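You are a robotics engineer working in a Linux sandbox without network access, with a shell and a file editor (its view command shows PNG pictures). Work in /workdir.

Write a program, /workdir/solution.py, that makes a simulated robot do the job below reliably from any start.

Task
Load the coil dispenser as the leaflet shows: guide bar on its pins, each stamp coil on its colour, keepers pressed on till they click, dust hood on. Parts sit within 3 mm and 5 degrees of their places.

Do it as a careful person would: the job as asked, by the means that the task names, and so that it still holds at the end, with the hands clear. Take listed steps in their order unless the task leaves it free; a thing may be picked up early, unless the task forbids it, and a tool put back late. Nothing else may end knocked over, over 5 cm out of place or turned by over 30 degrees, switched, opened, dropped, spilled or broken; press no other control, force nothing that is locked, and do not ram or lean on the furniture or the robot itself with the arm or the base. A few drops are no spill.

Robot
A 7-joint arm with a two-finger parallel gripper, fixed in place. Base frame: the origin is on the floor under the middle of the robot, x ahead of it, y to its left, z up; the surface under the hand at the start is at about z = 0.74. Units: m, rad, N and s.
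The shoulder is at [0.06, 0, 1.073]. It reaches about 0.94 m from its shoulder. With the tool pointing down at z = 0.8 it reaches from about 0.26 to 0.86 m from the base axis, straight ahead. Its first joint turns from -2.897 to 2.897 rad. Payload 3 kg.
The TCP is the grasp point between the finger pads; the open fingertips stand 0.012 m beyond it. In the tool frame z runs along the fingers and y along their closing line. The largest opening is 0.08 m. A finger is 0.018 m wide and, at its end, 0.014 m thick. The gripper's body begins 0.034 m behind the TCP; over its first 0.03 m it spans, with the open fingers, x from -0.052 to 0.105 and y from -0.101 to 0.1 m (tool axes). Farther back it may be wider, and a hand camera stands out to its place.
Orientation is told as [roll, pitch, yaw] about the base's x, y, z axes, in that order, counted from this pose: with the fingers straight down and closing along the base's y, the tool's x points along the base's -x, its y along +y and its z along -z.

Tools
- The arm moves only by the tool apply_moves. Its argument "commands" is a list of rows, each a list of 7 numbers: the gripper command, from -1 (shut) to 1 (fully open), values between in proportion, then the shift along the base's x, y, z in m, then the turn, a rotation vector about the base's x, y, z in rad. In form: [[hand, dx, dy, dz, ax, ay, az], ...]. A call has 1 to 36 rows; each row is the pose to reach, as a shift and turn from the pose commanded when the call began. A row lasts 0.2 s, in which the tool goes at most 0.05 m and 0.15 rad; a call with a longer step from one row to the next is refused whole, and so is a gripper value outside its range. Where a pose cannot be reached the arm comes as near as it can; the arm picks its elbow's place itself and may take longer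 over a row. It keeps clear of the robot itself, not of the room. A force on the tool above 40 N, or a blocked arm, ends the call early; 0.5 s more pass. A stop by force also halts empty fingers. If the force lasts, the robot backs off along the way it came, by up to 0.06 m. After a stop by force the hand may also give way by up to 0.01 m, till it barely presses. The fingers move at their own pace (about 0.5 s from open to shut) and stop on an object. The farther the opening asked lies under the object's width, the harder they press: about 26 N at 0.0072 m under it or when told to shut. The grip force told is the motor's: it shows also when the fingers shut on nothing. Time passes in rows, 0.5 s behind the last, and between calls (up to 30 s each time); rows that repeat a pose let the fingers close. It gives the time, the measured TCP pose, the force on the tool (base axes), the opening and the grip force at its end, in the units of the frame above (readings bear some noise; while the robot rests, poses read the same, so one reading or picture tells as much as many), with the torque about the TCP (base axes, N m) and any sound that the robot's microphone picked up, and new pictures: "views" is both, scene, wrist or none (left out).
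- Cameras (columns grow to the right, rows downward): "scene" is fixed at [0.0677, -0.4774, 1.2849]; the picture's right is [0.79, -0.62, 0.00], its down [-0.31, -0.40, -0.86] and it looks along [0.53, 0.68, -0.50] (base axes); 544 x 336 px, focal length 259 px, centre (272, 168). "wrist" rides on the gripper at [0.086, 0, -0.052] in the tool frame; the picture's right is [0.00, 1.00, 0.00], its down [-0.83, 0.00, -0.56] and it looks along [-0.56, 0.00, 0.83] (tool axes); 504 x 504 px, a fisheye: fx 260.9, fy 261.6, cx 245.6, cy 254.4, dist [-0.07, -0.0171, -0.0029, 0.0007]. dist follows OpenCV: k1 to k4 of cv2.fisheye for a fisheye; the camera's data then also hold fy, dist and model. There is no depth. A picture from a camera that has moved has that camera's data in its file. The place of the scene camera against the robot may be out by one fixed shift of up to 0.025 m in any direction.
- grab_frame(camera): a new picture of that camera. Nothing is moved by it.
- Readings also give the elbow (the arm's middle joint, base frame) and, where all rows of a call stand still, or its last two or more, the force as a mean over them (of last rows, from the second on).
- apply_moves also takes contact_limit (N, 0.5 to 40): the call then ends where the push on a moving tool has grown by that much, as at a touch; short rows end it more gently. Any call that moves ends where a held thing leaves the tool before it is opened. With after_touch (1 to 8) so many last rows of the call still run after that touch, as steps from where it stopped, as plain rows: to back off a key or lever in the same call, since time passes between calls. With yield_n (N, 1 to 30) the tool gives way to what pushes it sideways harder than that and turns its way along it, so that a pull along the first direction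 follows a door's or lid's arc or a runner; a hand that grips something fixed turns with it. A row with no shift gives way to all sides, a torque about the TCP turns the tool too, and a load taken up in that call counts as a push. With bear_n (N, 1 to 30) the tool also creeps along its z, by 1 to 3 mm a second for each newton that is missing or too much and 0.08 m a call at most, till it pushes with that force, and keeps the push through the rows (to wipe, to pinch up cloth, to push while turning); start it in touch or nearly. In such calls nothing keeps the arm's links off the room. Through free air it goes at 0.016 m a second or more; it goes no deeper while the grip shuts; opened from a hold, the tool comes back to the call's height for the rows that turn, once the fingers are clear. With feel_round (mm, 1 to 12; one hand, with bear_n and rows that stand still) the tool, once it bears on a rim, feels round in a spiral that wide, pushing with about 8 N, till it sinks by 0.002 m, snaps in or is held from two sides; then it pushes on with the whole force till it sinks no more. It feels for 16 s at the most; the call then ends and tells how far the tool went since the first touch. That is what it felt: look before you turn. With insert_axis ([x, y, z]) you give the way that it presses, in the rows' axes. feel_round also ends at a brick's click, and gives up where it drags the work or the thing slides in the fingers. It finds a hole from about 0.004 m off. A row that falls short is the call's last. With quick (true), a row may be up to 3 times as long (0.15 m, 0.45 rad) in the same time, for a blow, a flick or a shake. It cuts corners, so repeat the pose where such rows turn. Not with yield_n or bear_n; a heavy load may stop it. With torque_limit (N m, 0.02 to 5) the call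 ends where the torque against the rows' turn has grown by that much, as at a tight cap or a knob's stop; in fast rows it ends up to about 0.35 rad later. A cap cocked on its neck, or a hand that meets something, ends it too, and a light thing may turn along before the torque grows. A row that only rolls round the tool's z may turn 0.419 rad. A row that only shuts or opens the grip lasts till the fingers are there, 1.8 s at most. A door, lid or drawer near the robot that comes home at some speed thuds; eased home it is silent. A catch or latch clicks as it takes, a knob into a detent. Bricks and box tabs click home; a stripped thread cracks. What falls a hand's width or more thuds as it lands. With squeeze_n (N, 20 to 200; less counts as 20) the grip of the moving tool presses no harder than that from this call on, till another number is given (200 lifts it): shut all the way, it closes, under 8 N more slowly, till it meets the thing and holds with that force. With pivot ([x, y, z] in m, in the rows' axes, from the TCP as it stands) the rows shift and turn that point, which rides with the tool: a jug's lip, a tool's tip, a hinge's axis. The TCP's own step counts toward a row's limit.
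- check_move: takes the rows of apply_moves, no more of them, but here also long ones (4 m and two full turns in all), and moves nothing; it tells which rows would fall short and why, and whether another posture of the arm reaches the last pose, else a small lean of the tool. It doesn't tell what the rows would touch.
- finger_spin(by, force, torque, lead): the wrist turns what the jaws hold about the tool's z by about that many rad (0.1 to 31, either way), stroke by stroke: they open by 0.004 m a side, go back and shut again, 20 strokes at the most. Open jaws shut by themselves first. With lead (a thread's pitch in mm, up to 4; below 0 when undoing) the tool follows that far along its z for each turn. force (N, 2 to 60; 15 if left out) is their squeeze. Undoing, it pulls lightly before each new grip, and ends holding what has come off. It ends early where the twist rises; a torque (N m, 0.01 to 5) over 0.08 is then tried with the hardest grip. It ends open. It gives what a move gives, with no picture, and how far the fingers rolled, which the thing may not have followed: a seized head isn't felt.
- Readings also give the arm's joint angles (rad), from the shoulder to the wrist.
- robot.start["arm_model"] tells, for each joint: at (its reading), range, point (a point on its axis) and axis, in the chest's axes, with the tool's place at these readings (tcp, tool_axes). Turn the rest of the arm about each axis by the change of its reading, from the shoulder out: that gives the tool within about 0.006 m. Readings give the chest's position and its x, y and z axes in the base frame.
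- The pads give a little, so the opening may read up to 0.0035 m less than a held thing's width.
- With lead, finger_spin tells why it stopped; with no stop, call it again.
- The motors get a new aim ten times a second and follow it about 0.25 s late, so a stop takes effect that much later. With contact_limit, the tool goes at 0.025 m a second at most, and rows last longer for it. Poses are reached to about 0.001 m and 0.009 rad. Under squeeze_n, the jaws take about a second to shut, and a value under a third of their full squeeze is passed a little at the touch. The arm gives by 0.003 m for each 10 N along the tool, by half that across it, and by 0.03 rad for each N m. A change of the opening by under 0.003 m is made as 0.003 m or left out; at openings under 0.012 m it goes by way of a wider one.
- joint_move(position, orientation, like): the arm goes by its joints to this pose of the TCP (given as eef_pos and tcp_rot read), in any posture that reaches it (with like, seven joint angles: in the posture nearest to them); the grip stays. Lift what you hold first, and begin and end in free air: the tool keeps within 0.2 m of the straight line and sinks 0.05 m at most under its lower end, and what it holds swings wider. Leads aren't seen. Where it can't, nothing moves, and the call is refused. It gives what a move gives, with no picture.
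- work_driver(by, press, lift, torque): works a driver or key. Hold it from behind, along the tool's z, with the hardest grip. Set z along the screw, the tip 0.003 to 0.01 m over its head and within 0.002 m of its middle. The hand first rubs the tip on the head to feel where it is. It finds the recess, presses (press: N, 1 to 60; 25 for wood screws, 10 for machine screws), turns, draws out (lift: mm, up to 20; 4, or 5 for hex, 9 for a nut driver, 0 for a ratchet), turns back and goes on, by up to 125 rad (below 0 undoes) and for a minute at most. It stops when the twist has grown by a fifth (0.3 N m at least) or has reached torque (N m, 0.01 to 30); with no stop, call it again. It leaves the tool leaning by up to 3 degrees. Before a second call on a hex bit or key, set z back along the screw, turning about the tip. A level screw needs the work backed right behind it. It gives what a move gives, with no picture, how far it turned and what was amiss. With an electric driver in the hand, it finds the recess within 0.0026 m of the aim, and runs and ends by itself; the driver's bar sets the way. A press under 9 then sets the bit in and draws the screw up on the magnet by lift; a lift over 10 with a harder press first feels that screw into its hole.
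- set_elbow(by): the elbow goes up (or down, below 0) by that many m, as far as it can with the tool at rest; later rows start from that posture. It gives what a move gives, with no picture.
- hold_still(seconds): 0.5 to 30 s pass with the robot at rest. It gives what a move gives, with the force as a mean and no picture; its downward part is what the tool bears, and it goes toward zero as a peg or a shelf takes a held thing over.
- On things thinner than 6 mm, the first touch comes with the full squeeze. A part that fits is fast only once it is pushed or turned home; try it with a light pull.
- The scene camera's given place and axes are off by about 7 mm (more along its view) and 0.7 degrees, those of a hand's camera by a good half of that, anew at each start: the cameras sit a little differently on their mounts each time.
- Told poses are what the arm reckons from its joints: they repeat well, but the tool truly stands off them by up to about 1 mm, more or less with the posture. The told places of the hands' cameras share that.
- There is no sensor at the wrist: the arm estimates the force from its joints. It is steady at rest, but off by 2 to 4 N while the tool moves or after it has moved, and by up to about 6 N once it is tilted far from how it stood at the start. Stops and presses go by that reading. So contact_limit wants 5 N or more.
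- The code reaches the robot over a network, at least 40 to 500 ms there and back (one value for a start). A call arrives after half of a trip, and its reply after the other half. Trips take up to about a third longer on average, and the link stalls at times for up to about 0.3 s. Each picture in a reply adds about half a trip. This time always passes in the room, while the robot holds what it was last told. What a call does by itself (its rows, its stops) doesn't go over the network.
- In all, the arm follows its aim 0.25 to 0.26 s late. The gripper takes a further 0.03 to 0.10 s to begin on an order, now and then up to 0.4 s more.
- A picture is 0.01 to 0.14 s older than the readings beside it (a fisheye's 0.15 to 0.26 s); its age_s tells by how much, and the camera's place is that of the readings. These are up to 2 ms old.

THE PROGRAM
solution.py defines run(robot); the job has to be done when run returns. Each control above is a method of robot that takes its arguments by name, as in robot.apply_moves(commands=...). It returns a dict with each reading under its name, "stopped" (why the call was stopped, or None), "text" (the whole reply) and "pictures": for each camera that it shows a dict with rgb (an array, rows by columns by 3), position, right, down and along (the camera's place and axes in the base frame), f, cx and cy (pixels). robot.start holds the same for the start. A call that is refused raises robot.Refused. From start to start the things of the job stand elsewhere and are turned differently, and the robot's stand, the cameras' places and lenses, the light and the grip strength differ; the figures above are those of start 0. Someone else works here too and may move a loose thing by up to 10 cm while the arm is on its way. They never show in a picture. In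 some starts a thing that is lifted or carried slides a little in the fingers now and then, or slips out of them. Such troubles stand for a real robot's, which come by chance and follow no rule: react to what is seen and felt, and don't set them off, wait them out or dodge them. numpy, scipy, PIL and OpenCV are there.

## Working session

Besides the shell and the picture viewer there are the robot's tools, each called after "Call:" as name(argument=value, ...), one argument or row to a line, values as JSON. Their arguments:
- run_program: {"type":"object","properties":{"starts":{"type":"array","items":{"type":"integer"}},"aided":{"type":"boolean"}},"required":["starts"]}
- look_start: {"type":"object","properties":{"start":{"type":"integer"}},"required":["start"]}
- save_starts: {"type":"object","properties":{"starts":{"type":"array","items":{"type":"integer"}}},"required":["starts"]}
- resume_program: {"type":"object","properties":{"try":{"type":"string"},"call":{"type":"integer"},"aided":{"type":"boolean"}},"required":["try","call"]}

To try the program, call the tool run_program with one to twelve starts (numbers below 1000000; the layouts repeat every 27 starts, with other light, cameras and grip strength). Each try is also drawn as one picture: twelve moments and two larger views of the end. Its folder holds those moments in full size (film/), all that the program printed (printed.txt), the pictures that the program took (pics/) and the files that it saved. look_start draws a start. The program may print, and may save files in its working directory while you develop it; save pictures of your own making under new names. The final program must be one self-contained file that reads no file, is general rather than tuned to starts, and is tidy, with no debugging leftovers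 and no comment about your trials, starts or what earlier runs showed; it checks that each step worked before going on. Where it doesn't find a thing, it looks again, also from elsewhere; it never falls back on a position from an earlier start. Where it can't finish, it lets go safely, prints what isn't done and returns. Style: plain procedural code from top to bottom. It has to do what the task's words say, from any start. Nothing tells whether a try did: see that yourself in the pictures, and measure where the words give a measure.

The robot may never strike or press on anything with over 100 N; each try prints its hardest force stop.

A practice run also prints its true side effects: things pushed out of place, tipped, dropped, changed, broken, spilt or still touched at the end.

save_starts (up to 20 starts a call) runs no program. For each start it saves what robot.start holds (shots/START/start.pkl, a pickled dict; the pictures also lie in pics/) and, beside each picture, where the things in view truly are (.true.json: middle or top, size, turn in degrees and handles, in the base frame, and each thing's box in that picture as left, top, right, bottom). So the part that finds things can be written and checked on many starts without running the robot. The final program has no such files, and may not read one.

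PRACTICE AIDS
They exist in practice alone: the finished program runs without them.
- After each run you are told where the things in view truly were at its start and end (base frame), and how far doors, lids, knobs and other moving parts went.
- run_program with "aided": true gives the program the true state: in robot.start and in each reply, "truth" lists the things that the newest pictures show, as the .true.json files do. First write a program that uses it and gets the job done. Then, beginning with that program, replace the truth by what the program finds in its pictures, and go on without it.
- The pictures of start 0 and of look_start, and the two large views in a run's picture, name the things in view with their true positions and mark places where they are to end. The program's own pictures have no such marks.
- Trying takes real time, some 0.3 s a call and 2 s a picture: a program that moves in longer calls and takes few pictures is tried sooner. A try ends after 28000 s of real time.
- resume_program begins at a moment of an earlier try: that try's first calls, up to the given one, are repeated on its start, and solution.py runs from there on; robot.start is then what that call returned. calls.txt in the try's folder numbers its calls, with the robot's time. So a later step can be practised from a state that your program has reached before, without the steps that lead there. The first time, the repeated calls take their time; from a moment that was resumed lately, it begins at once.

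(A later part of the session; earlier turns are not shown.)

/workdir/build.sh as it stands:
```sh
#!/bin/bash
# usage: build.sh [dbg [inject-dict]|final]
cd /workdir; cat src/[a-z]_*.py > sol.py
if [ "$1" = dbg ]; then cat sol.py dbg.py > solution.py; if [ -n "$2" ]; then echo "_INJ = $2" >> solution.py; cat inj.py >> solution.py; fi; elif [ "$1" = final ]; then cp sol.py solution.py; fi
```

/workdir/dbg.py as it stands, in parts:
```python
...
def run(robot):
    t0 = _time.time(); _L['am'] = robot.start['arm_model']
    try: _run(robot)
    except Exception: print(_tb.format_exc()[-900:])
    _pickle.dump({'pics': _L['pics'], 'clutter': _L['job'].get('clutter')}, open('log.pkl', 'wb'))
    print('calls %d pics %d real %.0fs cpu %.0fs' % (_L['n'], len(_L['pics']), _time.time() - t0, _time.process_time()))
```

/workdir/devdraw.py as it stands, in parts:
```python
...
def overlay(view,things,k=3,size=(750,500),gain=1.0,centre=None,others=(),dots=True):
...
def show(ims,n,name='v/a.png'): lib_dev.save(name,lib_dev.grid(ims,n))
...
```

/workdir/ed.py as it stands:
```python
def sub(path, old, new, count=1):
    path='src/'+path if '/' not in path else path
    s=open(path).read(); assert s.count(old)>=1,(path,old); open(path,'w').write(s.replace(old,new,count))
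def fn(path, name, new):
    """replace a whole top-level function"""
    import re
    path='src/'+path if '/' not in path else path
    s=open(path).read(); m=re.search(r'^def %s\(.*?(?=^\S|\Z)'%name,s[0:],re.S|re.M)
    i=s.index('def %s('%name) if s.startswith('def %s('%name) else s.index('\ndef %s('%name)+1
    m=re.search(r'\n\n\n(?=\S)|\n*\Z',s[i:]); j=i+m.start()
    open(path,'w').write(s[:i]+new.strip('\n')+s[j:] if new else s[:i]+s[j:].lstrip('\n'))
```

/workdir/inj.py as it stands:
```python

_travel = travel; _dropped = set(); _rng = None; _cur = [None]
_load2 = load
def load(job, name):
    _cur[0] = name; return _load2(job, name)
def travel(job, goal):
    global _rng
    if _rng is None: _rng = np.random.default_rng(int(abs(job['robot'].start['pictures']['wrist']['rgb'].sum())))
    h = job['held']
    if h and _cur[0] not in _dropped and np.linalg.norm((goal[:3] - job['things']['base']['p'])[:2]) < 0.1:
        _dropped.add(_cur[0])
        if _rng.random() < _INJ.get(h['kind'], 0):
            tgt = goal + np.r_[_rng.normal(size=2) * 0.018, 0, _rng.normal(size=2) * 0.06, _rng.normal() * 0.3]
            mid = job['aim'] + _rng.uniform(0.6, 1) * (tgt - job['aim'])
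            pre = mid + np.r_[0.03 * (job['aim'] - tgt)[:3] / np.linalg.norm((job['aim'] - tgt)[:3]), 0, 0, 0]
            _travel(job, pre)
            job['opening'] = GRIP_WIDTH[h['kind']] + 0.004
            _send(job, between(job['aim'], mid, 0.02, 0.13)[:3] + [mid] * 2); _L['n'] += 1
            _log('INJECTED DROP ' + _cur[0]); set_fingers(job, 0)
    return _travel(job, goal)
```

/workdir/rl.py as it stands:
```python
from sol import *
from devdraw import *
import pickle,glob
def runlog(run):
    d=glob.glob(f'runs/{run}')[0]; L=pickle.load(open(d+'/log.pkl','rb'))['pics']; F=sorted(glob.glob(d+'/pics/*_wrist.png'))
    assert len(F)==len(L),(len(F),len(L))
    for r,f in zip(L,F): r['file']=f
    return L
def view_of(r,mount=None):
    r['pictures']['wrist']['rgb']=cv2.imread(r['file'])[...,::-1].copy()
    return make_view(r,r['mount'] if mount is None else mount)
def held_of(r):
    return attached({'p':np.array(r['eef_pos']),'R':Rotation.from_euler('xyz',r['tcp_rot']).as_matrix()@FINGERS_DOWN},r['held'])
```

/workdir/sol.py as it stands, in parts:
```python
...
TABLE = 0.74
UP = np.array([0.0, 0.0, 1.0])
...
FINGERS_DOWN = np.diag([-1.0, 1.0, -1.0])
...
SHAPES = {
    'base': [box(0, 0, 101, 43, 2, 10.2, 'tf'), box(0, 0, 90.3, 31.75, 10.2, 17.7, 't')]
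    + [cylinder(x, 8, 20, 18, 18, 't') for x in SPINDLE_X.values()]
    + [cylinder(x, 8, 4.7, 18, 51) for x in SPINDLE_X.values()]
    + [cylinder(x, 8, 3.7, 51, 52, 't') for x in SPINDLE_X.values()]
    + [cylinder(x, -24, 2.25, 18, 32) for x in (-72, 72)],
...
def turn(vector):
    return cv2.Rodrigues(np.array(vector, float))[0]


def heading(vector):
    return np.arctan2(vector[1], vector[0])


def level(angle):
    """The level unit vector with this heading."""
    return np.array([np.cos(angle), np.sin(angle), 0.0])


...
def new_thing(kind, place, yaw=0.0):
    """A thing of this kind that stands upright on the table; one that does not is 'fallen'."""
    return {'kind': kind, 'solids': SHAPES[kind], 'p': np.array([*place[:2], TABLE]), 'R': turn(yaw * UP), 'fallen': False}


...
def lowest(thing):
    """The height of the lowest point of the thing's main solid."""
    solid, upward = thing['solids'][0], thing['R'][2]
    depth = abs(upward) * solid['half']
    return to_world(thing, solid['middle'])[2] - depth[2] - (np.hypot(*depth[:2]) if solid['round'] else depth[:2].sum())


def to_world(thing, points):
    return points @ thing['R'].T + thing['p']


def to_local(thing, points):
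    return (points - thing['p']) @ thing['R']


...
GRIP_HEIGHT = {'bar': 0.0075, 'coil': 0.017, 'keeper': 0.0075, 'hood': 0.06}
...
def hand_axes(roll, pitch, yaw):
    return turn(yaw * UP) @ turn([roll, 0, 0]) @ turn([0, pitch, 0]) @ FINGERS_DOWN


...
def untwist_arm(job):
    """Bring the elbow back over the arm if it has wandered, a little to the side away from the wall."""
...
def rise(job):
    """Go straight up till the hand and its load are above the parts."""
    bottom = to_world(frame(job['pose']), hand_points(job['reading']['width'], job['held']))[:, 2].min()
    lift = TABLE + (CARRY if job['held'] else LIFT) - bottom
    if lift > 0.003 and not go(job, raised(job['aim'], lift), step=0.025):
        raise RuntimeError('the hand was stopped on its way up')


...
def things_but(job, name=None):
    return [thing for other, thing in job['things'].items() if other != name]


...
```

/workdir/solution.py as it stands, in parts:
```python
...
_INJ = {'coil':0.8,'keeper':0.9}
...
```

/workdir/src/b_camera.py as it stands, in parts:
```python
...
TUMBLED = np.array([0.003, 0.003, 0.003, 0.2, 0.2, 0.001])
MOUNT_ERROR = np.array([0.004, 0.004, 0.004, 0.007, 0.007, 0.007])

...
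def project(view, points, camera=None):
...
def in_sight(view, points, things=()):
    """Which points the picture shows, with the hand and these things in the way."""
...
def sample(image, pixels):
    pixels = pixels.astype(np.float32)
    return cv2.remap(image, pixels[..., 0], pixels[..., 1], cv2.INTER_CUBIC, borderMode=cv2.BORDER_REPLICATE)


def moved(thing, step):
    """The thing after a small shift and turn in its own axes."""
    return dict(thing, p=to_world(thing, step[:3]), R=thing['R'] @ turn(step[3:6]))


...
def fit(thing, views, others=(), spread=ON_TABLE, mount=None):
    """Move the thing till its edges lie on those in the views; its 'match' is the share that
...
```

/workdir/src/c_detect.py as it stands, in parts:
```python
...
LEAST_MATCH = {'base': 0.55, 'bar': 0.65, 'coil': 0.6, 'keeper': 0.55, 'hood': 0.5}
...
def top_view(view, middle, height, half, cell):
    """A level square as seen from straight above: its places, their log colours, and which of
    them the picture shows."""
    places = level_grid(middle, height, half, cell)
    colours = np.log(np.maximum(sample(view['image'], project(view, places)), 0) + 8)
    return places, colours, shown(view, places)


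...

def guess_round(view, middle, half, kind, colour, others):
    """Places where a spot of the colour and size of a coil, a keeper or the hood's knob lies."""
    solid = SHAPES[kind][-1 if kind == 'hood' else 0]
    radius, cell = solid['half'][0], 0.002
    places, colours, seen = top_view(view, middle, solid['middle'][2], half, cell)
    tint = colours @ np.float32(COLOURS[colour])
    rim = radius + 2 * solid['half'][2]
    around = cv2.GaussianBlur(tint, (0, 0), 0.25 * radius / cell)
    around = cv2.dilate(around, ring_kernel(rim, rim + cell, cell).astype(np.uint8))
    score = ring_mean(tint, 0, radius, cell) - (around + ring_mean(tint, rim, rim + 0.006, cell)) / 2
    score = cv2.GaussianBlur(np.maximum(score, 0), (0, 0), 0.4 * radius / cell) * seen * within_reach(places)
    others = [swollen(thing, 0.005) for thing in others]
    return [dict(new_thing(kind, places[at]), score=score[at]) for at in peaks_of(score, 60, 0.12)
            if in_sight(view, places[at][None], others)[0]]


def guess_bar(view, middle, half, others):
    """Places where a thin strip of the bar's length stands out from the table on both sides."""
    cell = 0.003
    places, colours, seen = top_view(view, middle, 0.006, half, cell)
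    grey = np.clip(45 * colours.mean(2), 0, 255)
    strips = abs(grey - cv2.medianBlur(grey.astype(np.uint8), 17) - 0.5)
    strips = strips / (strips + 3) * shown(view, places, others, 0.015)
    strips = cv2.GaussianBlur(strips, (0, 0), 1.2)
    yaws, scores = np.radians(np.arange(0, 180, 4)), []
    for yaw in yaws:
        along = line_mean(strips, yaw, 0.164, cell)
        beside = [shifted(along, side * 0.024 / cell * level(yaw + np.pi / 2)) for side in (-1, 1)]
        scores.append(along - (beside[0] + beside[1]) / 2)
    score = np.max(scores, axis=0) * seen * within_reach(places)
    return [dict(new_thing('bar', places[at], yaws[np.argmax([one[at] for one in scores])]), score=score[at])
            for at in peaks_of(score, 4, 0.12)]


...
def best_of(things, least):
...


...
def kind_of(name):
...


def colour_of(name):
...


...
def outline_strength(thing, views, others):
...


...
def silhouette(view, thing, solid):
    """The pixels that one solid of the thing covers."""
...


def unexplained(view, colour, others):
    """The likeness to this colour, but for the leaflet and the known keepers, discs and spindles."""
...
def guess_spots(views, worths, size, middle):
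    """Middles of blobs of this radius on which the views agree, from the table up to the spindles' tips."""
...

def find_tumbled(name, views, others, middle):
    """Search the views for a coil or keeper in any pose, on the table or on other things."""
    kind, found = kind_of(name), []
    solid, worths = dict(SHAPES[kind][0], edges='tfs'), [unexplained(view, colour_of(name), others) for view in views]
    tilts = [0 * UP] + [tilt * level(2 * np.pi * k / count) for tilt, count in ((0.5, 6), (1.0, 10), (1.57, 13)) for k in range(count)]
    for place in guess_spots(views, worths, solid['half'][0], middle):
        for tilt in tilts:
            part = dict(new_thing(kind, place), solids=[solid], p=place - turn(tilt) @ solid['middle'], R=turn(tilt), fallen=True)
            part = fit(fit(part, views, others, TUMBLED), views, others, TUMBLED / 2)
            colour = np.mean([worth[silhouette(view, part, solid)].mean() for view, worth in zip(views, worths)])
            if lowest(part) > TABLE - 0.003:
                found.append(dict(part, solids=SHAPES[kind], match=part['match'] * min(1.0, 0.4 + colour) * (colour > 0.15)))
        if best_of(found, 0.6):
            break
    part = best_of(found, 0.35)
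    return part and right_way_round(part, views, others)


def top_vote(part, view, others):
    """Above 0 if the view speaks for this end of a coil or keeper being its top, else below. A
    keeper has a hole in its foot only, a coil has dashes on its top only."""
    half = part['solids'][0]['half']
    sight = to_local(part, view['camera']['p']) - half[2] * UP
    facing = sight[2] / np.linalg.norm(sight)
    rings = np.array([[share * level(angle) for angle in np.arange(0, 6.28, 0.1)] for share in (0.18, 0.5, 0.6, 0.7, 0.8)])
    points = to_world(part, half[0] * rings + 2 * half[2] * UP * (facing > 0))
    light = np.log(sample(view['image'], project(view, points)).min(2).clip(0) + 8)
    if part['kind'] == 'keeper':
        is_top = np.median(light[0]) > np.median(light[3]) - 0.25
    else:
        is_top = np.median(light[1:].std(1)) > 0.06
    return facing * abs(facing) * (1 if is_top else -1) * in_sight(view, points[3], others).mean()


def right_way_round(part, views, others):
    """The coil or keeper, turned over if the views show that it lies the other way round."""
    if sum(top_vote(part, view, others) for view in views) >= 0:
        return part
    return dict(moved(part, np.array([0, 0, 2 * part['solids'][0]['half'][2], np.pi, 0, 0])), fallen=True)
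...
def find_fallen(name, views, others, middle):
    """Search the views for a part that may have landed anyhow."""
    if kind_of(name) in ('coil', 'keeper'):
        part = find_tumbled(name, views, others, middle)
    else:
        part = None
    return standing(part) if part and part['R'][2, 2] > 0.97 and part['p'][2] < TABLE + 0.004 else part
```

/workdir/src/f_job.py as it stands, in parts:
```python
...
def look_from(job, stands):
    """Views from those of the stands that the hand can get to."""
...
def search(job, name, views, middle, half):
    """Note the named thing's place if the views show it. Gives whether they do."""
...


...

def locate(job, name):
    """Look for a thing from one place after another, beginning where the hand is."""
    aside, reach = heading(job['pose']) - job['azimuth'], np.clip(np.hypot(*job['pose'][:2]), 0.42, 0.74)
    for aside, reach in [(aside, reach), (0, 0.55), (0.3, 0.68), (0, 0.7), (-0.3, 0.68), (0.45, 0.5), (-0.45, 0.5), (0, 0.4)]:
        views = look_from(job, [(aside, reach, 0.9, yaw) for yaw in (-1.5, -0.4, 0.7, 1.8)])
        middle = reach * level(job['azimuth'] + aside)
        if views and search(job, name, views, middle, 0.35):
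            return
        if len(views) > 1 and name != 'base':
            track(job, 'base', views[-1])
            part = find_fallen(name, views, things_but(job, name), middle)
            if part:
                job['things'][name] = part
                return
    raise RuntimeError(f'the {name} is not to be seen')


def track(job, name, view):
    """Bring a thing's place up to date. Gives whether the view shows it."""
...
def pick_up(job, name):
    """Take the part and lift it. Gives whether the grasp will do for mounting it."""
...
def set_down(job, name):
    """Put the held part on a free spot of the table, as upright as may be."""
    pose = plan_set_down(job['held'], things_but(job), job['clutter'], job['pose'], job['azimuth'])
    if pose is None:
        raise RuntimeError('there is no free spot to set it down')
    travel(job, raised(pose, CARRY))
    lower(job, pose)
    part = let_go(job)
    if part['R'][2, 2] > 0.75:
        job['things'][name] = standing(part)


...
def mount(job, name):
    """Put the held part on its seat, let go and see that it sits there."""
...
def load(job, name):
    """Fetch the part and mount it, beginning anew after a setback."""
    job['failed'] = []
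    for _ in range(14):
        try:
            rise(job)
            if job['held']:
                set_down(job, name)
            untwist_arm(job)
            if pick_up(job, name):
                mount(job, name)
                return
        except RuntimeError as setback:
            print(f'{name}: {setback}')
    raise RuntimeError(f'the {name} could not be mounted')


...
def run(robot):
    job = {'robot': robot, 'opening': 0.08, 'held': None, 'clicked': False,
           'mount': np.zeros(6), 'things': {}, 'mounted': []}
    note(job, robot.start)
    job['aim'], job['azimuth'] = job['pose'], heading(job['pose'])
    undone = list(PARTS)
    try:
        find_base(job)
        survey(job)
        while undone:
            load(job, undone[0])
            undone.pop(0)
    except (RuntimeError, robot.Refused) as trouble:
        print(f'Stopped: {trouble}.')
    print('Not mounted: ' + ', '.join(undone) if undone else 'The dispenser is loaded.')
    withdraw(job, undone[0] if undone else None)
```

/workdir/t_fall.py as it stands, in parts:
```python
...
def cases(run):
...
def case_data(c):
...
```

```bash
cd /workdir && cat > t_tmp.py <<'EOF'
from t_fall import *
def meas(part,view):
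    half = part['solids'][0]['half']
    sight = to_local(part, view['camera']['p']) - half[2] * UP
    facing = sight[2] / np.linalg.norm(sight)
    rings = np.array([[share * level(angle) for angle in np.arange(0, 6.28, 0.1)] for share in (0.4,0.45,0.5,0.55, 0.6,0.65, 0.7,0.75, 0.8,0.85)])
    points = to_world(part, half[0] * rings + 2 * half[2] * UP * (facing > 0))
    g = sample(view['image'], project(view, points)).mean(2)
    d = g-np.roll(g,1,1)
    return [round(float(x),3) for x in (facing, np.median(g), np.median(g.std(1))/(np.median(g)+20), np.median(abs(d))/(np.median(g)+20))], np.round((g.std(1))/(np.median(g)+20),2).tolist()
for run in ('014_start0','015_start30','017_start55','019_start2'):
    L=runlog(run)
    for n in ('red coil','blue coil','green coil'):
        c=[r for r in L if n in r['things'] and r['held'] is None and np.linalg.norm(np.array(r['eef_pos'])-r['things'][n]['p']-[0,0,.1])<.045]
        if c:
            v=view_of(c[0]); t=fit(c[0]['things'][n],[v]); print(n[0],meas(t,v)[0],end='')
    print(np.round(meas(t,v)[1],2))
C=[c for d in ('019_start0','019_start2','019_start9') for c in cases(d)]
for i in (0,7):
    V,O,m=case_data(C[i]); k=find_fallen(C[i][1],V,O,m)
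    for v in V: print(i,meas(k,v)[0],np.round(meas(k,v)[1],2))
EOF
OMP_NUM_THREADS=1 python t_tmp.py 2>&1 | grep -v Warn
```

```text
r [0.86, 79.687, 0.066, 0.029]b [0.857, 78.821, 0.071, 0.038]g [0.854, 71.881, 0.076, 0.036][0.1  0.02 0.05 0.15 0.06 0.02 0.13 0.09 0.02 0.12]
r [0.864, 86.086, 0.065, 0.029]b [0.863, 78.325, 0.063, 0.032]g [0.865, 72.83, 0.076, 0.033][0.1  0.03 0.07 0.11 0.05 0.06 0.17 0.09 0.05 0.16]
r [0.996, 83.547, 0.053, 0.033]b [0.868, 77.106, 0.059, 0.04]g [0.867, 74.988, 0.068, 0.035][0.11 0.03 0.06 0.12 0.06 0.04 0.12 0.07 0.03 0.13]
r [0.866, 86.87, 0.053, 0.033]b [0.869, 81.617, 0.061, 0.039]g [0.754, 74.619, 0.073, 0.039][0.11 0.03 0.05 0.15 0.06 0.04 0.16 0.08 0.04 0.15]
0 [0.75, 88.573, 0.061, 0.041] [0.08 0.02 0.06 0.11 0.05 0.05 0.13 0.07 0.04 0.12]
0 [0.597, 84.352, 0.075, 0.032] [0.07 0.05 0.08 0.12 0.07 0.07 0.12 0.08 0.06 0.11]
0 [0.634, 86.183, 0.08, 0.037] [0.09 0.07 0.08 0.13 0.07 0.08 0.11 0.08 0.08 0.12]
0 [0.83, 84.772, 0.09, 0.034] [0.09 0.04 0.1  0.11 0.07 0.09 0.12 0.07 0.07 0.13]
7 [0.496, 45.303, 0.06, 0.009] [0.05 0.05 0.05 0.05 0.06 0.06 0.07 0.08 0.08 0.08]
7 [0.502, 45.432, 0.065, 0.008] [0.05 0.05 0.05 0.06 0.06 0.07 0.07 0.08 0.08 0.07]
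7 [0.191, 47.4, 0.062, 0.015] [0.03 0.03 0.04 0.05 0.05 0.07 0.09 0.1  0.12 0.15]
7 [-0.17, 51.867, 0.096, 0.018] [0.04 0.05 0.07 0.08 0.09 0.1  0.12 0.14 0.15 0.16]
```

```bash
cd /workdir && cat > t_e.py <<'EOF'
from ed import *
C='c_detect.py'
fn(C,'top_vote','''
def top_vote(part, view, others):
    """Above 0 if the view speaks for a coil's or keeper's axis pointing to its top, else below. A
    keeper has a hole in its foot only, a coil has dashes on its top only."""
    half = part['solids'][0]['half']
    sight = to_local(part, view['camera']['p']) - half[2] * UP
    facing = sight[2] / np.linalg.norm(sight)
    rings = np.array([[share * level(angle) for angle in np.arange(0, 6.28, 0.1)] for share in (0.18, *np.arange(0.4, 0.86, 0.05))])
    points = to_world(part, half[0] * rings + 2 * half[2] * UP * (facing > 0))
    grey = sample(view['image'], project(view, points)).mean(2)
    if part['kind'] == 'keeper':
        is_top = np.median(grey[0]) > 0.75 * np.median(grey[7])
    else:
        is_top = np.median(abs(np.diff(grey[1:]))) > 0.018 * (np.median(grey) + 20)
    return facing ** 3 * (1 if is_top else -1) * in_sight(view, points[7], others).mean()
''')
fn(C,'right_way_round','')
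fn(C,'find_tumbled','''
def find_tumbled(name, views, others, middle):
    """Search the views for a coil or keeper in any pose, on the table or on other things."""
    kind, found = kind_of(name), []
    solid, worths = dict(SHAPES[kind][0], edges='tfs'), [unexplained(view, colour_of(name), others) for view in views]
    tilts = [0 * UP] + [tilt * level(2 * np.pi * k / count) for tilt, count in ((0.5, 6), (1.0, 10), (1.57, 13)) for k in range(count)]
    for place in guess_spots(views, worths, solid['half'][0], middle):
        for tilt in tilts:
            part = dict(new_thing(kind, place), solids=[solid], p=place - turn(tilt) @ solid['middle'], R=turn(tilt), fallen=True)
            part = fit(fit(part, views, others, TUMBLED), views, others, TUMBLED / 2)
            colour = np.concatenate([[0]] + [worth[silhouette(view, part, solid)] for view, worth in zip(views, worths)]).mean()
            if lowest(part) > TABLE - 0.003 and colour > 0.15:
                found.append(dict(part, solids=SHAPES[kind], match=part['match'] * min(1.0, 0.5 + colour)))
        if best_of(found, 0.65):
            break
    part = best_of(found, 0.45)
    if part and sum(top_vote(part, view, others) for view in views) < 0:
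        return moved(part, np.array([0, 0, 2 * solid['half'][2], np.pi, 0, 0]))
    return part


def find_perched(kind, views, others, middle):
    """Search the views for the bar or the hood where it lies aslant on other things."""
    guesses, tried, found = [], [], []
    for view, height in product(views, (0.01, 0.025, 0.04)):
        flat = guess_bar(view, middle, 0.24, [], height) if kind == 'bar' else guess_round(view, middle, 0.24, kind, 'black', [], height)
        guesses += [dict(guess, p=guess['p'] + height * UP, fallen=True) for guess in flat]
    pivot = GRIP_HEIGHT[kind] * UP
    for guess in sorted(guesses, key=lambda guess: -guess['score']):
        if len(tried) < 10 and not best_of(found, LEAST_MATCH[kind] + 0.1) and all(np.linalg.norm(guess['p'] - place) > 0.01 for place in tried):
            tried.append(guess['p'])
            turns = product([0], [0], (0, 0.15, -0.15)) if kind == 'bar' else product(np.arange(0, np.pi, 0.2), (0, 0.25, -0.25), (0, 0.15, -0.15))
            seeds = [guess['R'] @ hand_axes(roll, pitch, yaw) @ FINGERS_DOWN for yaw, roll, pitch in turns]
            seeds = [dict(guess, p=guess['p'] + pivot - axes @ pivot, R=axes) for axes in seeds]
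            for seed in sorted(seeds, key=lambda seed: -outline_strength(seed, views, others))[:3]:
                found.append(fit(fit(seed, views, others, PERCHED), views, others, PERCHED / 3))
    return best_of([part for part in found if lowest(part) > TABLE - 0.004], LEAST_MATCH[kind] - 0.1)
''')
sub(C,"        part = None\n","        part = find_perched(name, views, others, middle)\n")
sub(C,"def guess_round(view, middle, half, kind, colour, others):","def guess_round(view, middle, half, kind, colour, others, height=0.0):")
sub(C,"top_view(view, middle, solid['middle'][2], half, cell)","top_view(view, middle, height + solid['middle'][2], half, cell)")
sub(C,"def guess_bar(view, middle, half, others):","def guess_bar(view, middle, half, others, height=0.0):")
sub(C,"top_view(view, middle, 0.006, half, cell)","top_view(view, middle, height + 0.006, half, cell)")
sub(C,"part['R'][2, 2] > 0.97 and part['p'][2] < TABLE + 0.004","part['R'][2, 2] > 0.97 and part['p'][2] < TABLE + 0.003")
sub('b_camera.py',"MOUNT_ERROR =","PERCHED = np.array([0.006, 0.005, 0.006, 0.1, 0.07, 0.06])\nMOUNT_ERROR =")
F='f_job.py'
fn(F,'locate','''
def locate(job, name):
    """Look for a thing from one place after another, beginning where the hand is."""
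    aside, reach = heading(job['pose']) - job['azimuth'], np.clip(np.hypot(*job['pose'][:2]), 0.42, 0.74)
    for aside, reach in [(aside, reach), (0, 0.72), (0.3, 0.68), (0, 0.52), (-0.3, 0.68), (0.45, 0.5), (-0.45, 0.5), (0, 0.4)]:
        views = look_from(job, [(aside, reach, 0.9, yaw) for yaw in (-1.5, -0.4, 0.7, 1.8)])
        middle = reach * level(job['azimuth'] + aside)
        if views and kind_of(name) not in ('coil', 'keeper') and search(job, name, views, middle, 0.35):
            return
        if len(views) > 1 and name != 'base':
            track(job, 'base', views[-2])
            part = find_fallen(name, views, things_but(job, name), middle)
            if part:
                job['things'][name] = part
                return
    raise RuntimeError(f'the {name} is not to be seen')
''')
sub(F,"    if part['R'][2, 2] > 0.75:\n","    if not part['fallen']:\n")
sub(F,"            print(f'{name}: {setback}')\n","            print(f'{name}: {setback}')\n            job['held'] = job['held'] and dict(job['held'], fallen=True)\n")
EOF
python t_e.py && cat >> inj.py <<'EOF'
_locate2 = locate
def locate(job, name):
    _n0 = [0]; lf = look_from
    def limited(job, stands):
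        _n0[0] += 1
        if _n0[0] > _INJ.get('stands', 9): raise KeyError('dev stop: not found')
        return lf(job, stands)
    globals()['look_from'] = limited
    try: return _locate2(job, name)
    finally: globals()['look_from'] = lf
if 'parts' in _INJ:
    _load3 = load
    def load(job, name):
        if name in _INJ['parts']:
            for _ in range(_INJ.get('repeat', 1) - 1):
                try:
                    rise(job)
                    if job['held']: set_down(job, name)
                    untwist_arm(job); _cur[0] = name; _dropped.discard(name)
                    if pick_up(job, name): mount(job, name)
                except RuntimeError as e: print(name, e)
            return _load3(job, name)
        raise KeyError('dev stop')
EOF
./build.sh dbg "{'bar':1,'stands':1,'parts':['bar'],'repeat':6}"; python -c "import solution"
```

```text
(no output)
```

Call:
run_program(
  starts=[0,5,12,21],
)

```text
start 0: the program ran to its end; ended at 71 s after 26 calls; force stops 0; side effects: none; picture: runs/020_start0/film.png
truly, at the start (base frame, m): coil dispenser base middle [0.581, -0.037, 0.766], turned -98.0 degrees; guide bar middle [0.491, 0.135, 0.745], turned -14.0 degrees; dust hood middle [0.528, -0.229, 0.774], turned 161.0 degrees; red stamp coil middle [0.73, 0.271, 0.752], turned 146.0 degrees; blue stamp coil middle [0.681, -0.061, 0.752], turned 15.0 degrees; green stamp coil middle [0.777, 0.032, 0.752], turned -135.0 degrees; coil keeper middle [0.6, 0.27, 0.746], turned -58.0 degrees; coil keeper middle [0.712, 0.1, 0.746], turned 112.0 degrees
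truly, at the end (base frame, m): coil dispenser base middle [0.581, -0.037, 0.766], turned -98.0 degrees; guide bar middle [0.491, 0.135, 0.745], turned -14.0 degrees; dust hood middle [0.528, -0.229, 0.774], turned 161.0 degrees; red stamp coil middle [0.73, 0.271, 0.752], turned 146.0 degrees; blue stamp coil middle [0.681, -0.061, 0.752], turned 15.0 degrees; green stamp coil middle [0.777, 0.032, 0.752], turned -135.0 degrees; coil keeper middle [0.6, 0.27, 0.746], turned -58.0 degrees; coil keeper middle [0.712, 0.1, 0.746], turned 112.0 degrees; coil keeper middle [0.838, 0.238, 0.746], turned 116.0 degrees; star type middle [0.605, -0.38, 0.752], turned -86.0 degrees; dispenser leaflet middle [0.93, -0.04, 0.873], turned -91.0 degrees; letter l type middle [0.665, -0.38, 0.752], turned 88.0 degrees
Traceback (most recent call last):
  File "solution.py", line 1423, in run
    try: _run(robot)
         ~~~~^^^^^^^
  File "solution.py", line 1350, in run
    load(job, undone[0])
    ~~~~^^^^^^^^^^^^^^^^
  File "solution.py", line 1467, in load
    if pick_up(job, name): mount(job, name)
       ~~~~~~~^^^^^^^^^^^
  File "solution.py", line 1406, in outer
    try: out = inner(*a, **k)
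               ~~~~~^^^^^^^^^
  File "solution.py", line 1206, in pick_up
    grasp = hover(job, name)
  File "solution.py", line 1181, in hover
    grasp = plan_grasp(things[name], things_but(job, name), job['pose'], job['failed'])
                                                                         ~~~^^^^^^^^^^
KeyError: 'failed'

calls 25 pics 12 real 86s cpu 34s

start 5: the program ran to its end; ended at 89 s after 28 calls; force stops 0; side effects: none; picture: runs/020_start5/film.png
truly, at the start (base frame, m): coil dispenser base middle [0.587, -0.003, 0.766], turned 34.0 degrees; guide bar middle [0.751, 0.046, 0.745], turned 85.0 degrees; dust hood middle [0.62, -0.235, 0.774], turned 7.0 degrees; red stamp coil middle [0.712, 0.17, 0.752], turned -103.0 degrees; blue stamp coil middle [0.519, 0.304, 0.752], turned 105.0 degrees; green stamp coil middle [0.514, 0.144, 0.752], turned -57.0 degrees; coil keeper middle [0.632, 0.153, 0.746], turned 79.0 degrees; coil keeper middle [0.748, 0.333, 0.746], turned -113.0 degrees; coil keeper middle [0.841, 0.328, 0.746], turned 77.0 degrees
truly, at the end (base frame, m): coil dispenser base middle [0.587, -0.003, 0.766], turned 34.0 degrees; guide bar middle [0.751, 0.046, 0.745], turned 85.0 degrees; dust hood middle [0.62, -0.235, 0.774], turned 7.0 degrees; red stamp coil middle [0.712, 0.17, 0.752], turned -103.0 degrees; blue stamp coil middle [0.519, 0.304, 0.752], turned 105.0 degrees; green stamp coil middle [0.514, 0.144, 0.752], turned -57.0 degrees; coil keeper middle [0.632, 0.153, 0.746], turned 79.0 degrees; coil keeper middle [0.748, 0.333, 0.746], turned -113.0 degrees; coil keeper middle [0.841, 0.328, 0.746], turned 77.0 degrees; star type middle [0.605, -0.33, 0.752], turned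 -86.0 degrees; letter l type middle [0.665, -0.33, 0.752], turned 88.0 degrees; dispenser leaflet middle [0.922, -0.046, 0.873], turned -91.0 degrees; figure nine type middle [0.725, -0.33, 0.752], turned -85.0 degrees
Traceback (most recent call last):
  File "solution.py", line 1423, in run
    try: _run(robot)
         ~~~~^^^^^^^
  File "solution.py", line 1350, in run
    load(job, undone[0])
    ~~~~^^^^^^^^^^^^^^^^
  File "solution.py", line 1467, in load
    if pick_up(job, name): mount(job, name)
       ~~~~~~~^^^^^^^^^^^
  File "solution.py", line 1406, in outer
    try: out = inner(*a, **k)
               ~~~~~^^^^^^^^^
  File "solution.py", line 1206, in pick_up
    grasp = hover(job, name)
  File "solution.py", line 1181, in hover
    grasp = plan_grasp(things[name], things_but(job, name), job['pose'], job['failed'])
                                                                         ~~~^^^^^^^^^^
KeyError: 'failed'

calls 26 pics 12 real 90s cpu 35s

start 12: the program ran to its end; ended at 82 s after 28 calls; force stops 0; side effects: none; picture: runs/020_start12/film.png
truly, at the start (base frame, m): coil dispenser base middle [0.55, 0.041, 0.766], turned -90.0 degrees; guide bar middle [0.58, -0.168, 0.745], turned 179.0 degrees; dust hood middle [0.657, -0.32, 0.774], turned -18.0 degrees; red stamp coil middle [0.746, 0.095, 0.752], turned -50.0 degrees; blue stamp coil middle [0.722, 0.165, 0.752], turned 179.0 degrees; green stamp coil middle [0.739, -0.134, 0.752], turned 48.0 degrees; coil keeper middle [0.801, 0.166, 0.746], turned -45.0 degrees; coil keeper middle [0.613, 0.239, 0.746], turned 27.0 degrees; coil keeper middle [0.675, -0.018, 0.746], turned -21.0 degrees; star type middle [0.605, -0.43, 0.752], turned -86.0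 degrees; letter r type middle [0.605, -0.495, 0.752], turned 88.0 degrees; letter l type middle [0.665, -0.43, 0.752], turned 88.0 degrees
truly, at the end (base frame, m): coil dispenser base middle [0.55, 0.041, 0.766], turned -90.0 degrees; guide bar middle [0.58, -0.168, 0.745], turned 179.0 degrees; dust hood middle [0.657, -0.32, 0.774], turned -18.0 degrees; red stamp coil middle [0.746, 0.095, 0.752], turned -50.0 degrees; blue stamp coil middle [0.722, 0.165, 0.752], turned 179.0 degrees; green stamp coil middle [0.739, -0.134, 0.752], turned 48.0 degrees; coil keeper middle [0.801, 0.166, 0.746], turned -45.0 degrees; coil keeper middle [0.613, 0.239, 0.746], turned 27.0 degrees; coil keeper middle [0.675, -0.018, 0.746], turned -21.0 degrees; dispenser leaflet middle [0.904, -0.08, 0.873], turned -90.0 degrees
Traceback (most recent call last):
  File "solution.py", line 1423, in run
    try: _run(robot)
         ~~~~^^^^^^^
  File "solution.py", line 1350, in run
    load(job, undone[0])
    ~~~~^^^^^^^^^^^^^^^^
  File "solution.py", line 1467, in load
    if pick_up(job, name): mount(job, name)
       ~~~~~~~^^^^^^^^^^^
  File "solution.py", line 1406, in outer
    try: out = inner(*a, **k)
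               ~~~~~^^^^^^^^^
  File "solution.py", line 1206, in pick_up
    grasp = hover(job, name)
  File "solution.py", line 1181, in hover
    grasp = plan_grasp(things[name], things_but(job, name), job['pose'], job['failed'])
                                                                         ~~~^^^^^^^^^^
KeyError: 'failed'

calls 26 pics 12 real 85s cpu 31s

start 21: the program ran to its end; ended at 77 s after 26 calls; force stops 0; side effects: none; picture: runs/020_start21/film.png
truly, at the start (base frame, m): coil dispenser base middle [0.445, 0.43, 0.766], turned -79.0 degrees; guide bar middle [0.562, 0.567, 0.745], turned 4.0 degrees; dust hood middle [0.673, 0.311, 0.774], turned 108.0 degrees; red stamp coil middle [0.431, 0.671, 0.752], turned 50.0 degrees; blue stamp coil middle [0.234, 0.577, 0.752], turned 78.0 degrees; green stamp coil middle [0.335, 0.747, 0.752], turned 178.0 degrees; coil keeper middle [0.663, 0.498, 0.746], turned -7.0 degrees; coil keeper middle [0.344, 0.528, 0.746], turned 77.0 degrees; coil keeper middle [0.379, 0.58, 0.746], turned 144.0 degrees; star type middle [0.732, 0.194, 0.752], turned -41.0 degrees
truly, at the end (base frame, m): coil dispenser base middle [0.445, 0.43, 0.766], turned -79.0 degrees; guide bar middle [0.562, 0.567, 0.745], turned 4.0 degrees; dust hood middle [0.673, 0.311, 0.774], turned 108.0 degrees; red stamp coil middle [0.431, 0.671, 0.752], turned 50.0 degrees; blue stamp coil middle [0.234, 0.577, 0.752], turned 78.0 degrees; green stamp coil middle [0.335, 0.747, 0.752], turned 178.0 degrees; coil keeper middle [0.663, 0.498, 0.746], turned -7.0 degrees; coil keeper middle [0.344, 0.528, 0.746], turned 77.0 degrees; coil keeper middle [0.379, 0.58, 0.746], turned 144.0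 degrees
Traceback (most recent call last):
  File "solution.py", line 1423, in run
    try: _run(robot)
         ~~~~^^^^^^^
  File "solution.py", line 1350, in run
    load(job, undone[0])
    ~~~~^^^^^^^^^^^^^^^^
  File "solution.py", line 1467, in load
    if pick_up(job, name): mount(job, name)
       ~~~~~~~^^^^^^^^^^^
  File "solution.py", line 1406, in outer
    try: out = inner(*a, **k)
               ~~~~~^^^^^^^^^
  File "solution.py", line 1206, in pick_up
    grasp = hover(job, name)
  File "solution.py", line 1181, in hover
    grasp = plan_grasp(things[name], things_but(job, name), job['pose'], job['failed'])
                                                                         ~~~^^^^^^^^^^
KeyError: 'failed'

calls 25 pics 12 real 79s cpu 28s
```

```bash
cd /workdir && python - <<'EOF'
from ed import *
sub('f_job.py',"'things': {}, 'mounted': []}","'things': {}, 'mounted': [], 'failed': []}")
s=open('dbg.py').read().replace("print(_tb.format_exc()[-900:])","print(_tb.format_exc()[-(60 if 'dev stop' in _tb.format_exc() else 500):])"); open('dbg.py','w').write(s)
EOF
./build.sh dbg "{'bar':1,'stands':1,'parts':['bar'],'repeat':9}"; python -c "import solution"
```

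```text
(no output)
```

Call:
run_program(
  starts=[0,5,21],
)

```text
start 0: the program ran to its end; ended at 378 s after 193 calls; force stops 0; side effects: none; picture: runs/021_start0/film.png
truly, at the start (base frame, m): coil dispenser base middle [0.581, -0.037, 0.766], turned -98.0 degrees; guide bar middle [0.491, 0.135, 0.745], turned -14.0 degrees; dust hood middle [0.528, -0.229, 0.774], turned 161.0 degrees; red stamp coil middle [0.73, 0.271, 0.752], turned 146.0 degrees; blue stamp coil middle [0.681, -0.061, 0.752], turned 15.0 degrees; green stamp coil middle [0.777, 0.032, 0.752], turned -135.0 degrees; coil keeper middle [0.6, 0.27, 0.746], turned -58.0 degrees; coil keeper middle [0.712, 0.1, 0.746], turned 112.0 degrees
truly, at the end (base frame, m): coil dispenser base middle [0.53, -0.032, 0.766], turned -93.0 degrees; guide bar middle [0.507, -0.03, 0.763], turned -93.0 degrees; dust hood middle [0.528, -0.229, 0.774], turned 161.0 degrees; red stamp coil middle [0.73, 0.271, 0.752], turned 146.0 degrees; blue stamp coil middle [0.681, -0.061, 0.752], turned 15.0 degrees; green stamp coil middle [0.777, 0.032, 0.752], turned -135.0 degrees; coil keeper middle [0.6, 0.27, 0.746], turned -58.0 degrees; coil keeper middle [0.712, 0.1, 0.746], turned 112.0 degrees; coil keeper middle [0.838, 0.238, 0.746], turned 116.0 degrees; star type middle [0.605, -0.38, 0.752], turned -86.0 degrees; dispenser leaflet middle [0.93, -0.04, 0.873], turned -91.0 degrees; letter l type middle [0.665, -0.38, 0.752], turned 88.0 degrees; figure nine type middle [0.725, -0.38, 0.752], turned -85.0 degrees
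bar it slipped out of the fingers
bar it slipped out of the fingers
bar it slipped out of the fingers
bar it slipped out of the fingers
bar it slipped out of the fingers
bar it slipped out of the fingers
in load
    raise KeyError('dev stop')
KeyError: 'dev stop'

calls 189 pics 53 real 259s cpu 75s

start 5: the program ran to its end; ended at 459 s after 111 calls; force stops 0; side effects: none; picture: runs/021_start5/film.png
truly, at the start (base frame, m): coil dispenser base middle [0.587, -0.003, 0.766], turned 34.0 degrees; guide bar middle [0.751, 0.046, 0.745], turned 85.0 degrees; dust hood middle [0.62, -0.235, 0.774], turned 7.0 degrees; red stamp coil middle [0.712, 0.17, 0.752], turned -103.0 degrees; blue stamp coil middle [0.519, 0.304, 0.752], turned 105.0 degrees; green stamp coil middle [0.514, 0.144, 0.752], turned -57.0 degrees; coil keeper middle [0.632, 0.153, 0.746], turned 79.0 degrees; coil keeper middle [0.748, 0.333, 0.746], turned -113.0 degrees; coil keeper middle [0.841, 0.328, 0.746], turned 77.0 degrees
truly, at the end (base frame, m): coil dispenser base middle [0.587, -0.003, 0.766], turned 34.0 degrees; guide bar middle [0.649, 0.024, 0.764], turned 79.0 degrees; dust hood middle [0.62, -0.235, 0.774], turned 7.0 degrees; red stamp coil middle [0.712, 0.17, 0.752], turned -103.0 degrees; blue stamp coil middle [0.519, 0.304, 0.752], turned 105.0 degrees; green stamp coil middle [0.514, 0.144, 0.752], turned -57.0 degrees; coil keeper middle [0.632, 0.153, 0.746], turned 79.0 degrees; coil keeper middle [0.748, 0.333, 0.746], turned -113.0 degrees; coil keeper middle [0.841, 0.328, 0.746], turned 77.0 degrees; star type middle [0.605, -0.33, 0.752], turned -86.0 degrees; letter l type middle [0.665, -0.33, 0.752], turned 88.0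 degrees
bar it slipped out of the fingers
bar the hand has no room to take it
bar the hand has no room to take it
bar the hand has no room to take it
bar the hand has no room to take it
bar the hand has no room to take it
bar the hand has no room to take it
bar the hand has no room to take it
bar: the hand has no room to take it
bar: the hand has no room to take it
bar: the hand has no room to take it
bar: the hand has no room to take it
bar: the hand has no room to take it
bar: the hand has no room to take it
bar: the hand has no room to take it
bar: the hand has no room to take it
bar: the hand has no room to take it
bar: the hand has no room to take it
bar: the hand has no room to take it
bar: the hand has no room to take it
bar: the hand has no room to take it
bar: the hand has no room to take it
Stopped: the bar could not be mounted.
Not mounted: bar, red coil, blue coil, green coil, red keeper, blue keeper, green keeper, hood
calls 109 pics 45 real 470s cpu 306s

start 21: the program ran to its end; ended at 845 s after 232 calls; force stops 0; side effects: none; picture: runs/021_start21/film.png
truly, at the start (base frame, m): coil dispenser base middle [0.445, 0.43, 0.766], turned -79.0 degrees; guide bar middle [0.562, 0.567, 0.745], turned 4.0 degrees; dust hood middle [0.673, 0.311, 0.774], turned 108.0 degrees; red stamp coil middle [0.431, 0.671, 0.752], turned 50.0 degrees; blue stamp coil middle [0.234, 0.577, 0.752], turned 78.0 degrees; green stamp coil middle [0.335, 0.747, 0.752], turned 178.0 degrees; coil keeper middle [0.663, 0.498, 0.746], turned -7.0 degrees; coil keeper middle [0.344, 0.528, 0.746], turned 77.0 degrees; coil keeper middle [0.379, 0.58, 0.746], turned 144.0 degrees; star type middle [0.732, 0.194, 0.752], turned -41.0 degrees
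truly, at the end (base frame, m): coil dispenser base middle [0.394, 0.383, 0.766], turned -71.0 degrees; guide bar middle [0.506, 0.513, 0.746], turned 93.0 degrees; dust hood middle [0.673, 0.311, 0.774], turned 108.0 degrees; red stamp coil middle [0.431, 0.671, 0.752], turned 50.0 degrees; blue stamp coil middle [0.234, 0.577, 0.752], turned 78.0 degrees; green stamp coil middle [0.335, 0.747, 0.752], turned 178.0 degrees; coil keeper middle [0.663, 0.498, 0.746], turned -7.0 degrees; coil keeper middle [0.344, 0.528, 0.746], turned 77.0 degrees; coil keeper middle [0.379, 0.58, 0.746], turned 144.0 degrees
bar it slipped out of the fingers
bar the fingers did not close on it properly
bar it slipped out of the fingers
bar the fingers did not close on it properly
bar the hand has no room to take it
bar the hand has no room to take it
bar: the hand has no room to take it
bar: the hand has no room to take it
bar: the hand has no room to take it
bar: the hand has no room to take it
bar: the hand has no room to take it
bar: the fingers did not close on it properly
bar: the hand has no room to take it
bar: the hand has no room to take it
bar: the hand has no room to take it
bar: the hand has no room to take it
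bar: the hand has no room to take it
bar: the hand has no room to take it
Stopped: the bar could not be mounted.
Not mounted: bar, red coil, blue coil, green coil, red keeper, blue keeper, green keeper, hood
calls 230 pics 77 real 670s cpu 367s
```

```bash
cd /workdir && for r in 0 5 21; do echo == $r; grep -h "find_fallen\|INJ\|find bar\|find base\|plan_grasp\|!! Runt.*close" runs/021_start$r/log.txt | sed 's/  */ /g; s/n[0-9]* s[0-9.]*//' | uniq | cut -c1-130 | awk '!s[$0]++ || /INJ/' | head -26; done; cat > t_tmp.py <<'EOF'
from t_fall import *
ims=[]
for run,sel in (('021_start0',None),('021_start5',[0]),('021_start21',[0,1,2,3])):
    C=cases(run)
    for i in sel or range(len(C)):
        c=C[i]; L=runlog(run); V=[view_of(L[j]) for j in c[2]]; b=L[c[2][-1]]['things']['base']
        print(c)
        ims+=[overlay(v,[b],k=1.1,size=(330,330),dots=False) for v in V[::2]]
show(ims,6)
EOF
OMP_NUM_THREADS=1 python t_tmp.py
```

```text
== 0
 find base: base (584.0 -39.0 740.1) yaw -98.5 m0.80  (1.6s)
 find bar: bar (490.8 134.6 739.9) yaw 166.5 m0.92  (10.0s)
 plan_grasp : [518.9 127.8 754.5 | 0.0 0.0 -13.5] w21 final True gap 16.5 (0.0s)
 plan_grasp : [519.7 127.6 754.5 | 0.0 0.0 -13.6] w21 final True gap 16.5 (0.0s)
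 INJECTED DROP bar
 find bar: None (2.6s)
 find_fallen bar: bar (461.3 12.8 751.4) yaw 137.4 m0.89  axis [-15.5 2.1 98.8] fallen True (8.4s)
 plan_grasp : [439.0 32.5 762.0 | 0.0 0.0 137.4] w21 final False gap 15.3 (0.1s)
 find bar: bar (452.8 84.2 739.9) yaw 82.3 m0.85  (3.8s)
 plan_grasp : [456.7 112.9 754.5 | 0.0 0.0 82.3] w21 final True gap 29.0 (0.0s)
 plan_grasp : [457.0 112.9 754.5 | 0.0 0.0 82.2] w21 final True gap 28.7 (0.0s)
 INJECTED DROP bar
 find bar: bar (441.1 52.3 739.9) yaw 62.5 m0.90  (2.7s)
 plan_grasp : [427.7 26.6 754.5 | 0.0 0.0 62.5] w21 final True gap 19.7 (0.0s)
 plan_grasp : [427.9 26.8 754.5 | 0.0 0.0 62.4] w21 final True gap 19.9 (0.0s)
 INJECTED DROP bar
 find bar: bar (459.0 26.8 740.1) yaw 80.9 m0.90  (3.0s)
 plan_grasp : [470.3 96.9 754.5 | 0.0 0.0 87.8] w21 final False gap 15.2 (0.4s)
 plan_grasp : [470.5 96.7 754.5 | 0.0 0.0 87.8] w21 final False gap 15.5 (0.4s)
 plan_grasp : [441.8 115.4 754.5 | 0.0 0.0 88.5] w21 final True gap 38.1 (0.0s)
 plan_grasp : [441.8 115.1 754.5 | 0.0 0.0 88.9] w21 final True gap 38.0 (0.0s)
 INJECTED DROP bar
 find bar: bar (438.5 20.5 740.2) yaw 80.2 m0.86  (2.8s)
 plan_grasp : [424.2 52.4 754.5 | 0.0 0.0 80.2] w60 final True gap 15.3 (0.1s)
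 plan_grasp : [424.4 52.5 754.5 | 0.0 0.0 80.2] w60 final True gap 15.4 (0.1s)
 INJECTED DROP bar
== 5
 find base: base (592.5 -9.3 740.1) yaw 34.5 m0.87  (1.1s)
 find bar: bar (751.0 46.6 739.5) yaw 85.5 m0.91  (9.5s)
 plan_grasp : [733.9 77.1 754.5 | 0.0 0.0 85.5] w60 final True gap 18.5 (0.1s)
 plan_grasp : [734.1 77.2 754.5 | 0.0 0.0 85.4] w60 final True gap 18.2 (0.1s)
 INJECTED DROP bar
 find bar: None (2.9s)
 find_fallen bar: bar (822.6 1.3 744.3) yaw 89.3 m0.63  axis [-11.5 0.5 99.3] fallen True (13.7s)
 plan_grasp : None (7.2s)
 find bar: None (2.8s)
 find_fallen bar: bar (818.6 50.6 748.9) yaw 88.3 m0.76  axis [50.1 -0.2 86.6] fallen True (8.8s)
 plan_grasp : None (6.7s)
 find bar: None (3.0s)
 find_fallen bar: bar (821.4 -72.2 744.7) yaw 89.6 m0.64  axis [-10.6 0.2 99.4] fallen True (11.2s)
 plan_grasp : None (7.9s)
 find bar: None (2.7s)
 find_fallen bar: bar (817.4 -8.3 749.5) yaw 86.2 m0.79  axis [50.2 -0. 86.5] fallen True (6.7s)
 plan_grasp : None (6.8s)
 find bar: None (3.1s)
 find_fallen bar: bar (818.3 14.8 749.0) yaw 86.5 m0.79  axis [52. -0.1 85.4] fallen True (9.9s)
 find_fallen bar: bar (818.3 14.7 749.2) yaw 87.9 m0.78  axis [51.9 -0.2 85.5] fallen True (8.8s)
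 plan_grasp : None (7.6s)
 find bar: None (3.4s)
 find_fallen bar: bar (816.2 9.3 750.4) yaw 88.6 m0.72  axis [46.7 -0.1 88.4] fallen True (11.3s)
 plan_grasp : None (8.4s)
 find_fallen bar: bar (825.5 -94.1 740.0) yaw 90.2 m0.65  axis [ 0. 0. 100.] fallen False (13.8s)
 plan_grasp : None (7.0s)
== 21
 find base: base (443.2 412.2 739.9) yaw -79.1 m0.73  (1.2s)
 find bar: bar (561.1 566.5 739.6) yaw 3.9 m0.89  (10.1s)
 plan_grasp : [590.0 568.5 754.5 | 0.0 0.0 3.9] w21 final True gap 13.7 (0.0s)
 plan_grasp : [590.8 568.6 754.5 | 0.0 0.0 3.9] w21 final True gap 13.2 (0.0s)
 INJECTED DROP bar
 find bar: None (3.0s)
 find_fallen bar: bar (573.1 612.1 770.5) yaw 131.3 m0.72  axis [33.3 34. 88. ] fallen True (13.5s)
 plan_grasp : [607.0 549.3 786.9 | 0.0 -10.0 124.4] w60 final False gap 14.2 (3.2s)
 !! RuntimeError('the fingers did not close on it properly')
 find bar: bar (433.6 451.7 740.4) yaw 82.8 m0.70  (3.1s)
 plan_grasp : [440.8 508.3 754.5 | 0.0 0.0 82.8] w21 final False gap 16.2 (0.3s)
 plan_grasp : [441.9 509.6 754.5 | 0.0 0.0 83.5] w21 final False gap 16.8 (0.2s)
 plan_grasp : [485.6 492.0 754.5 | 0.0 0.0 92.9] w21 final True gap 22.6 (0.0s)
 plan_grasp : [485.5 488.9 754.5 | 0.0 0.0 92.9] w21 final True gap 19.6 (0.0s)
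 INJECTED DROP bar
 find bar: None (2.6s)
 find_fallen bar: bar (557.6 596.8 773.2) yaw 135.5 m0.75  axis [27.2 27.5 92.2] fallen True (11.0s)
 plan_grasp : [509.0 648.6 787.2 | 0.0 0.0 135.5] w21 final False gap 13.8 (0.2s)
 find bar: None (2.5s)
 find_fallen bar: bar (404.2 451.1 757.7) yaw 163.1 m0.67  axis [19.4 3.5 98. ] fallen True (11.1s)
 plan_grasp : [474.8 430.3 761.1 | 0.0 -20.0 163.1] w21 final False gap 15.6 (0.7s)
 find bar: None (3.7s)
 find_fallen bar: bar (626.7 610.5 751.7) yaw 134.7 m0.71  axis [10.3 11.7 98.8] fallen True (13.9s)
 plan_grasp : None (4.8s)
 find bar: None (2.9s)
 find_fallen bar: bar (631.2 608.1 750.8) yaw 137.2 m0.73  axis [11.9 8.4 98.9] fallen True (14.8s)
('021_start0', 'bar', [15, 16, 17, 18])
('021_start5', 'bar', [13, 14, 15, 16])
('021_start21', 'bar', [15, 16, 17, 18])
('021_start21', 'bar', [25, 26, 27, 28])
('021_start21', 'bar', [29, 30, 31, 32])
('021_start21', 'bar', [33, 34, 35, 36])
```

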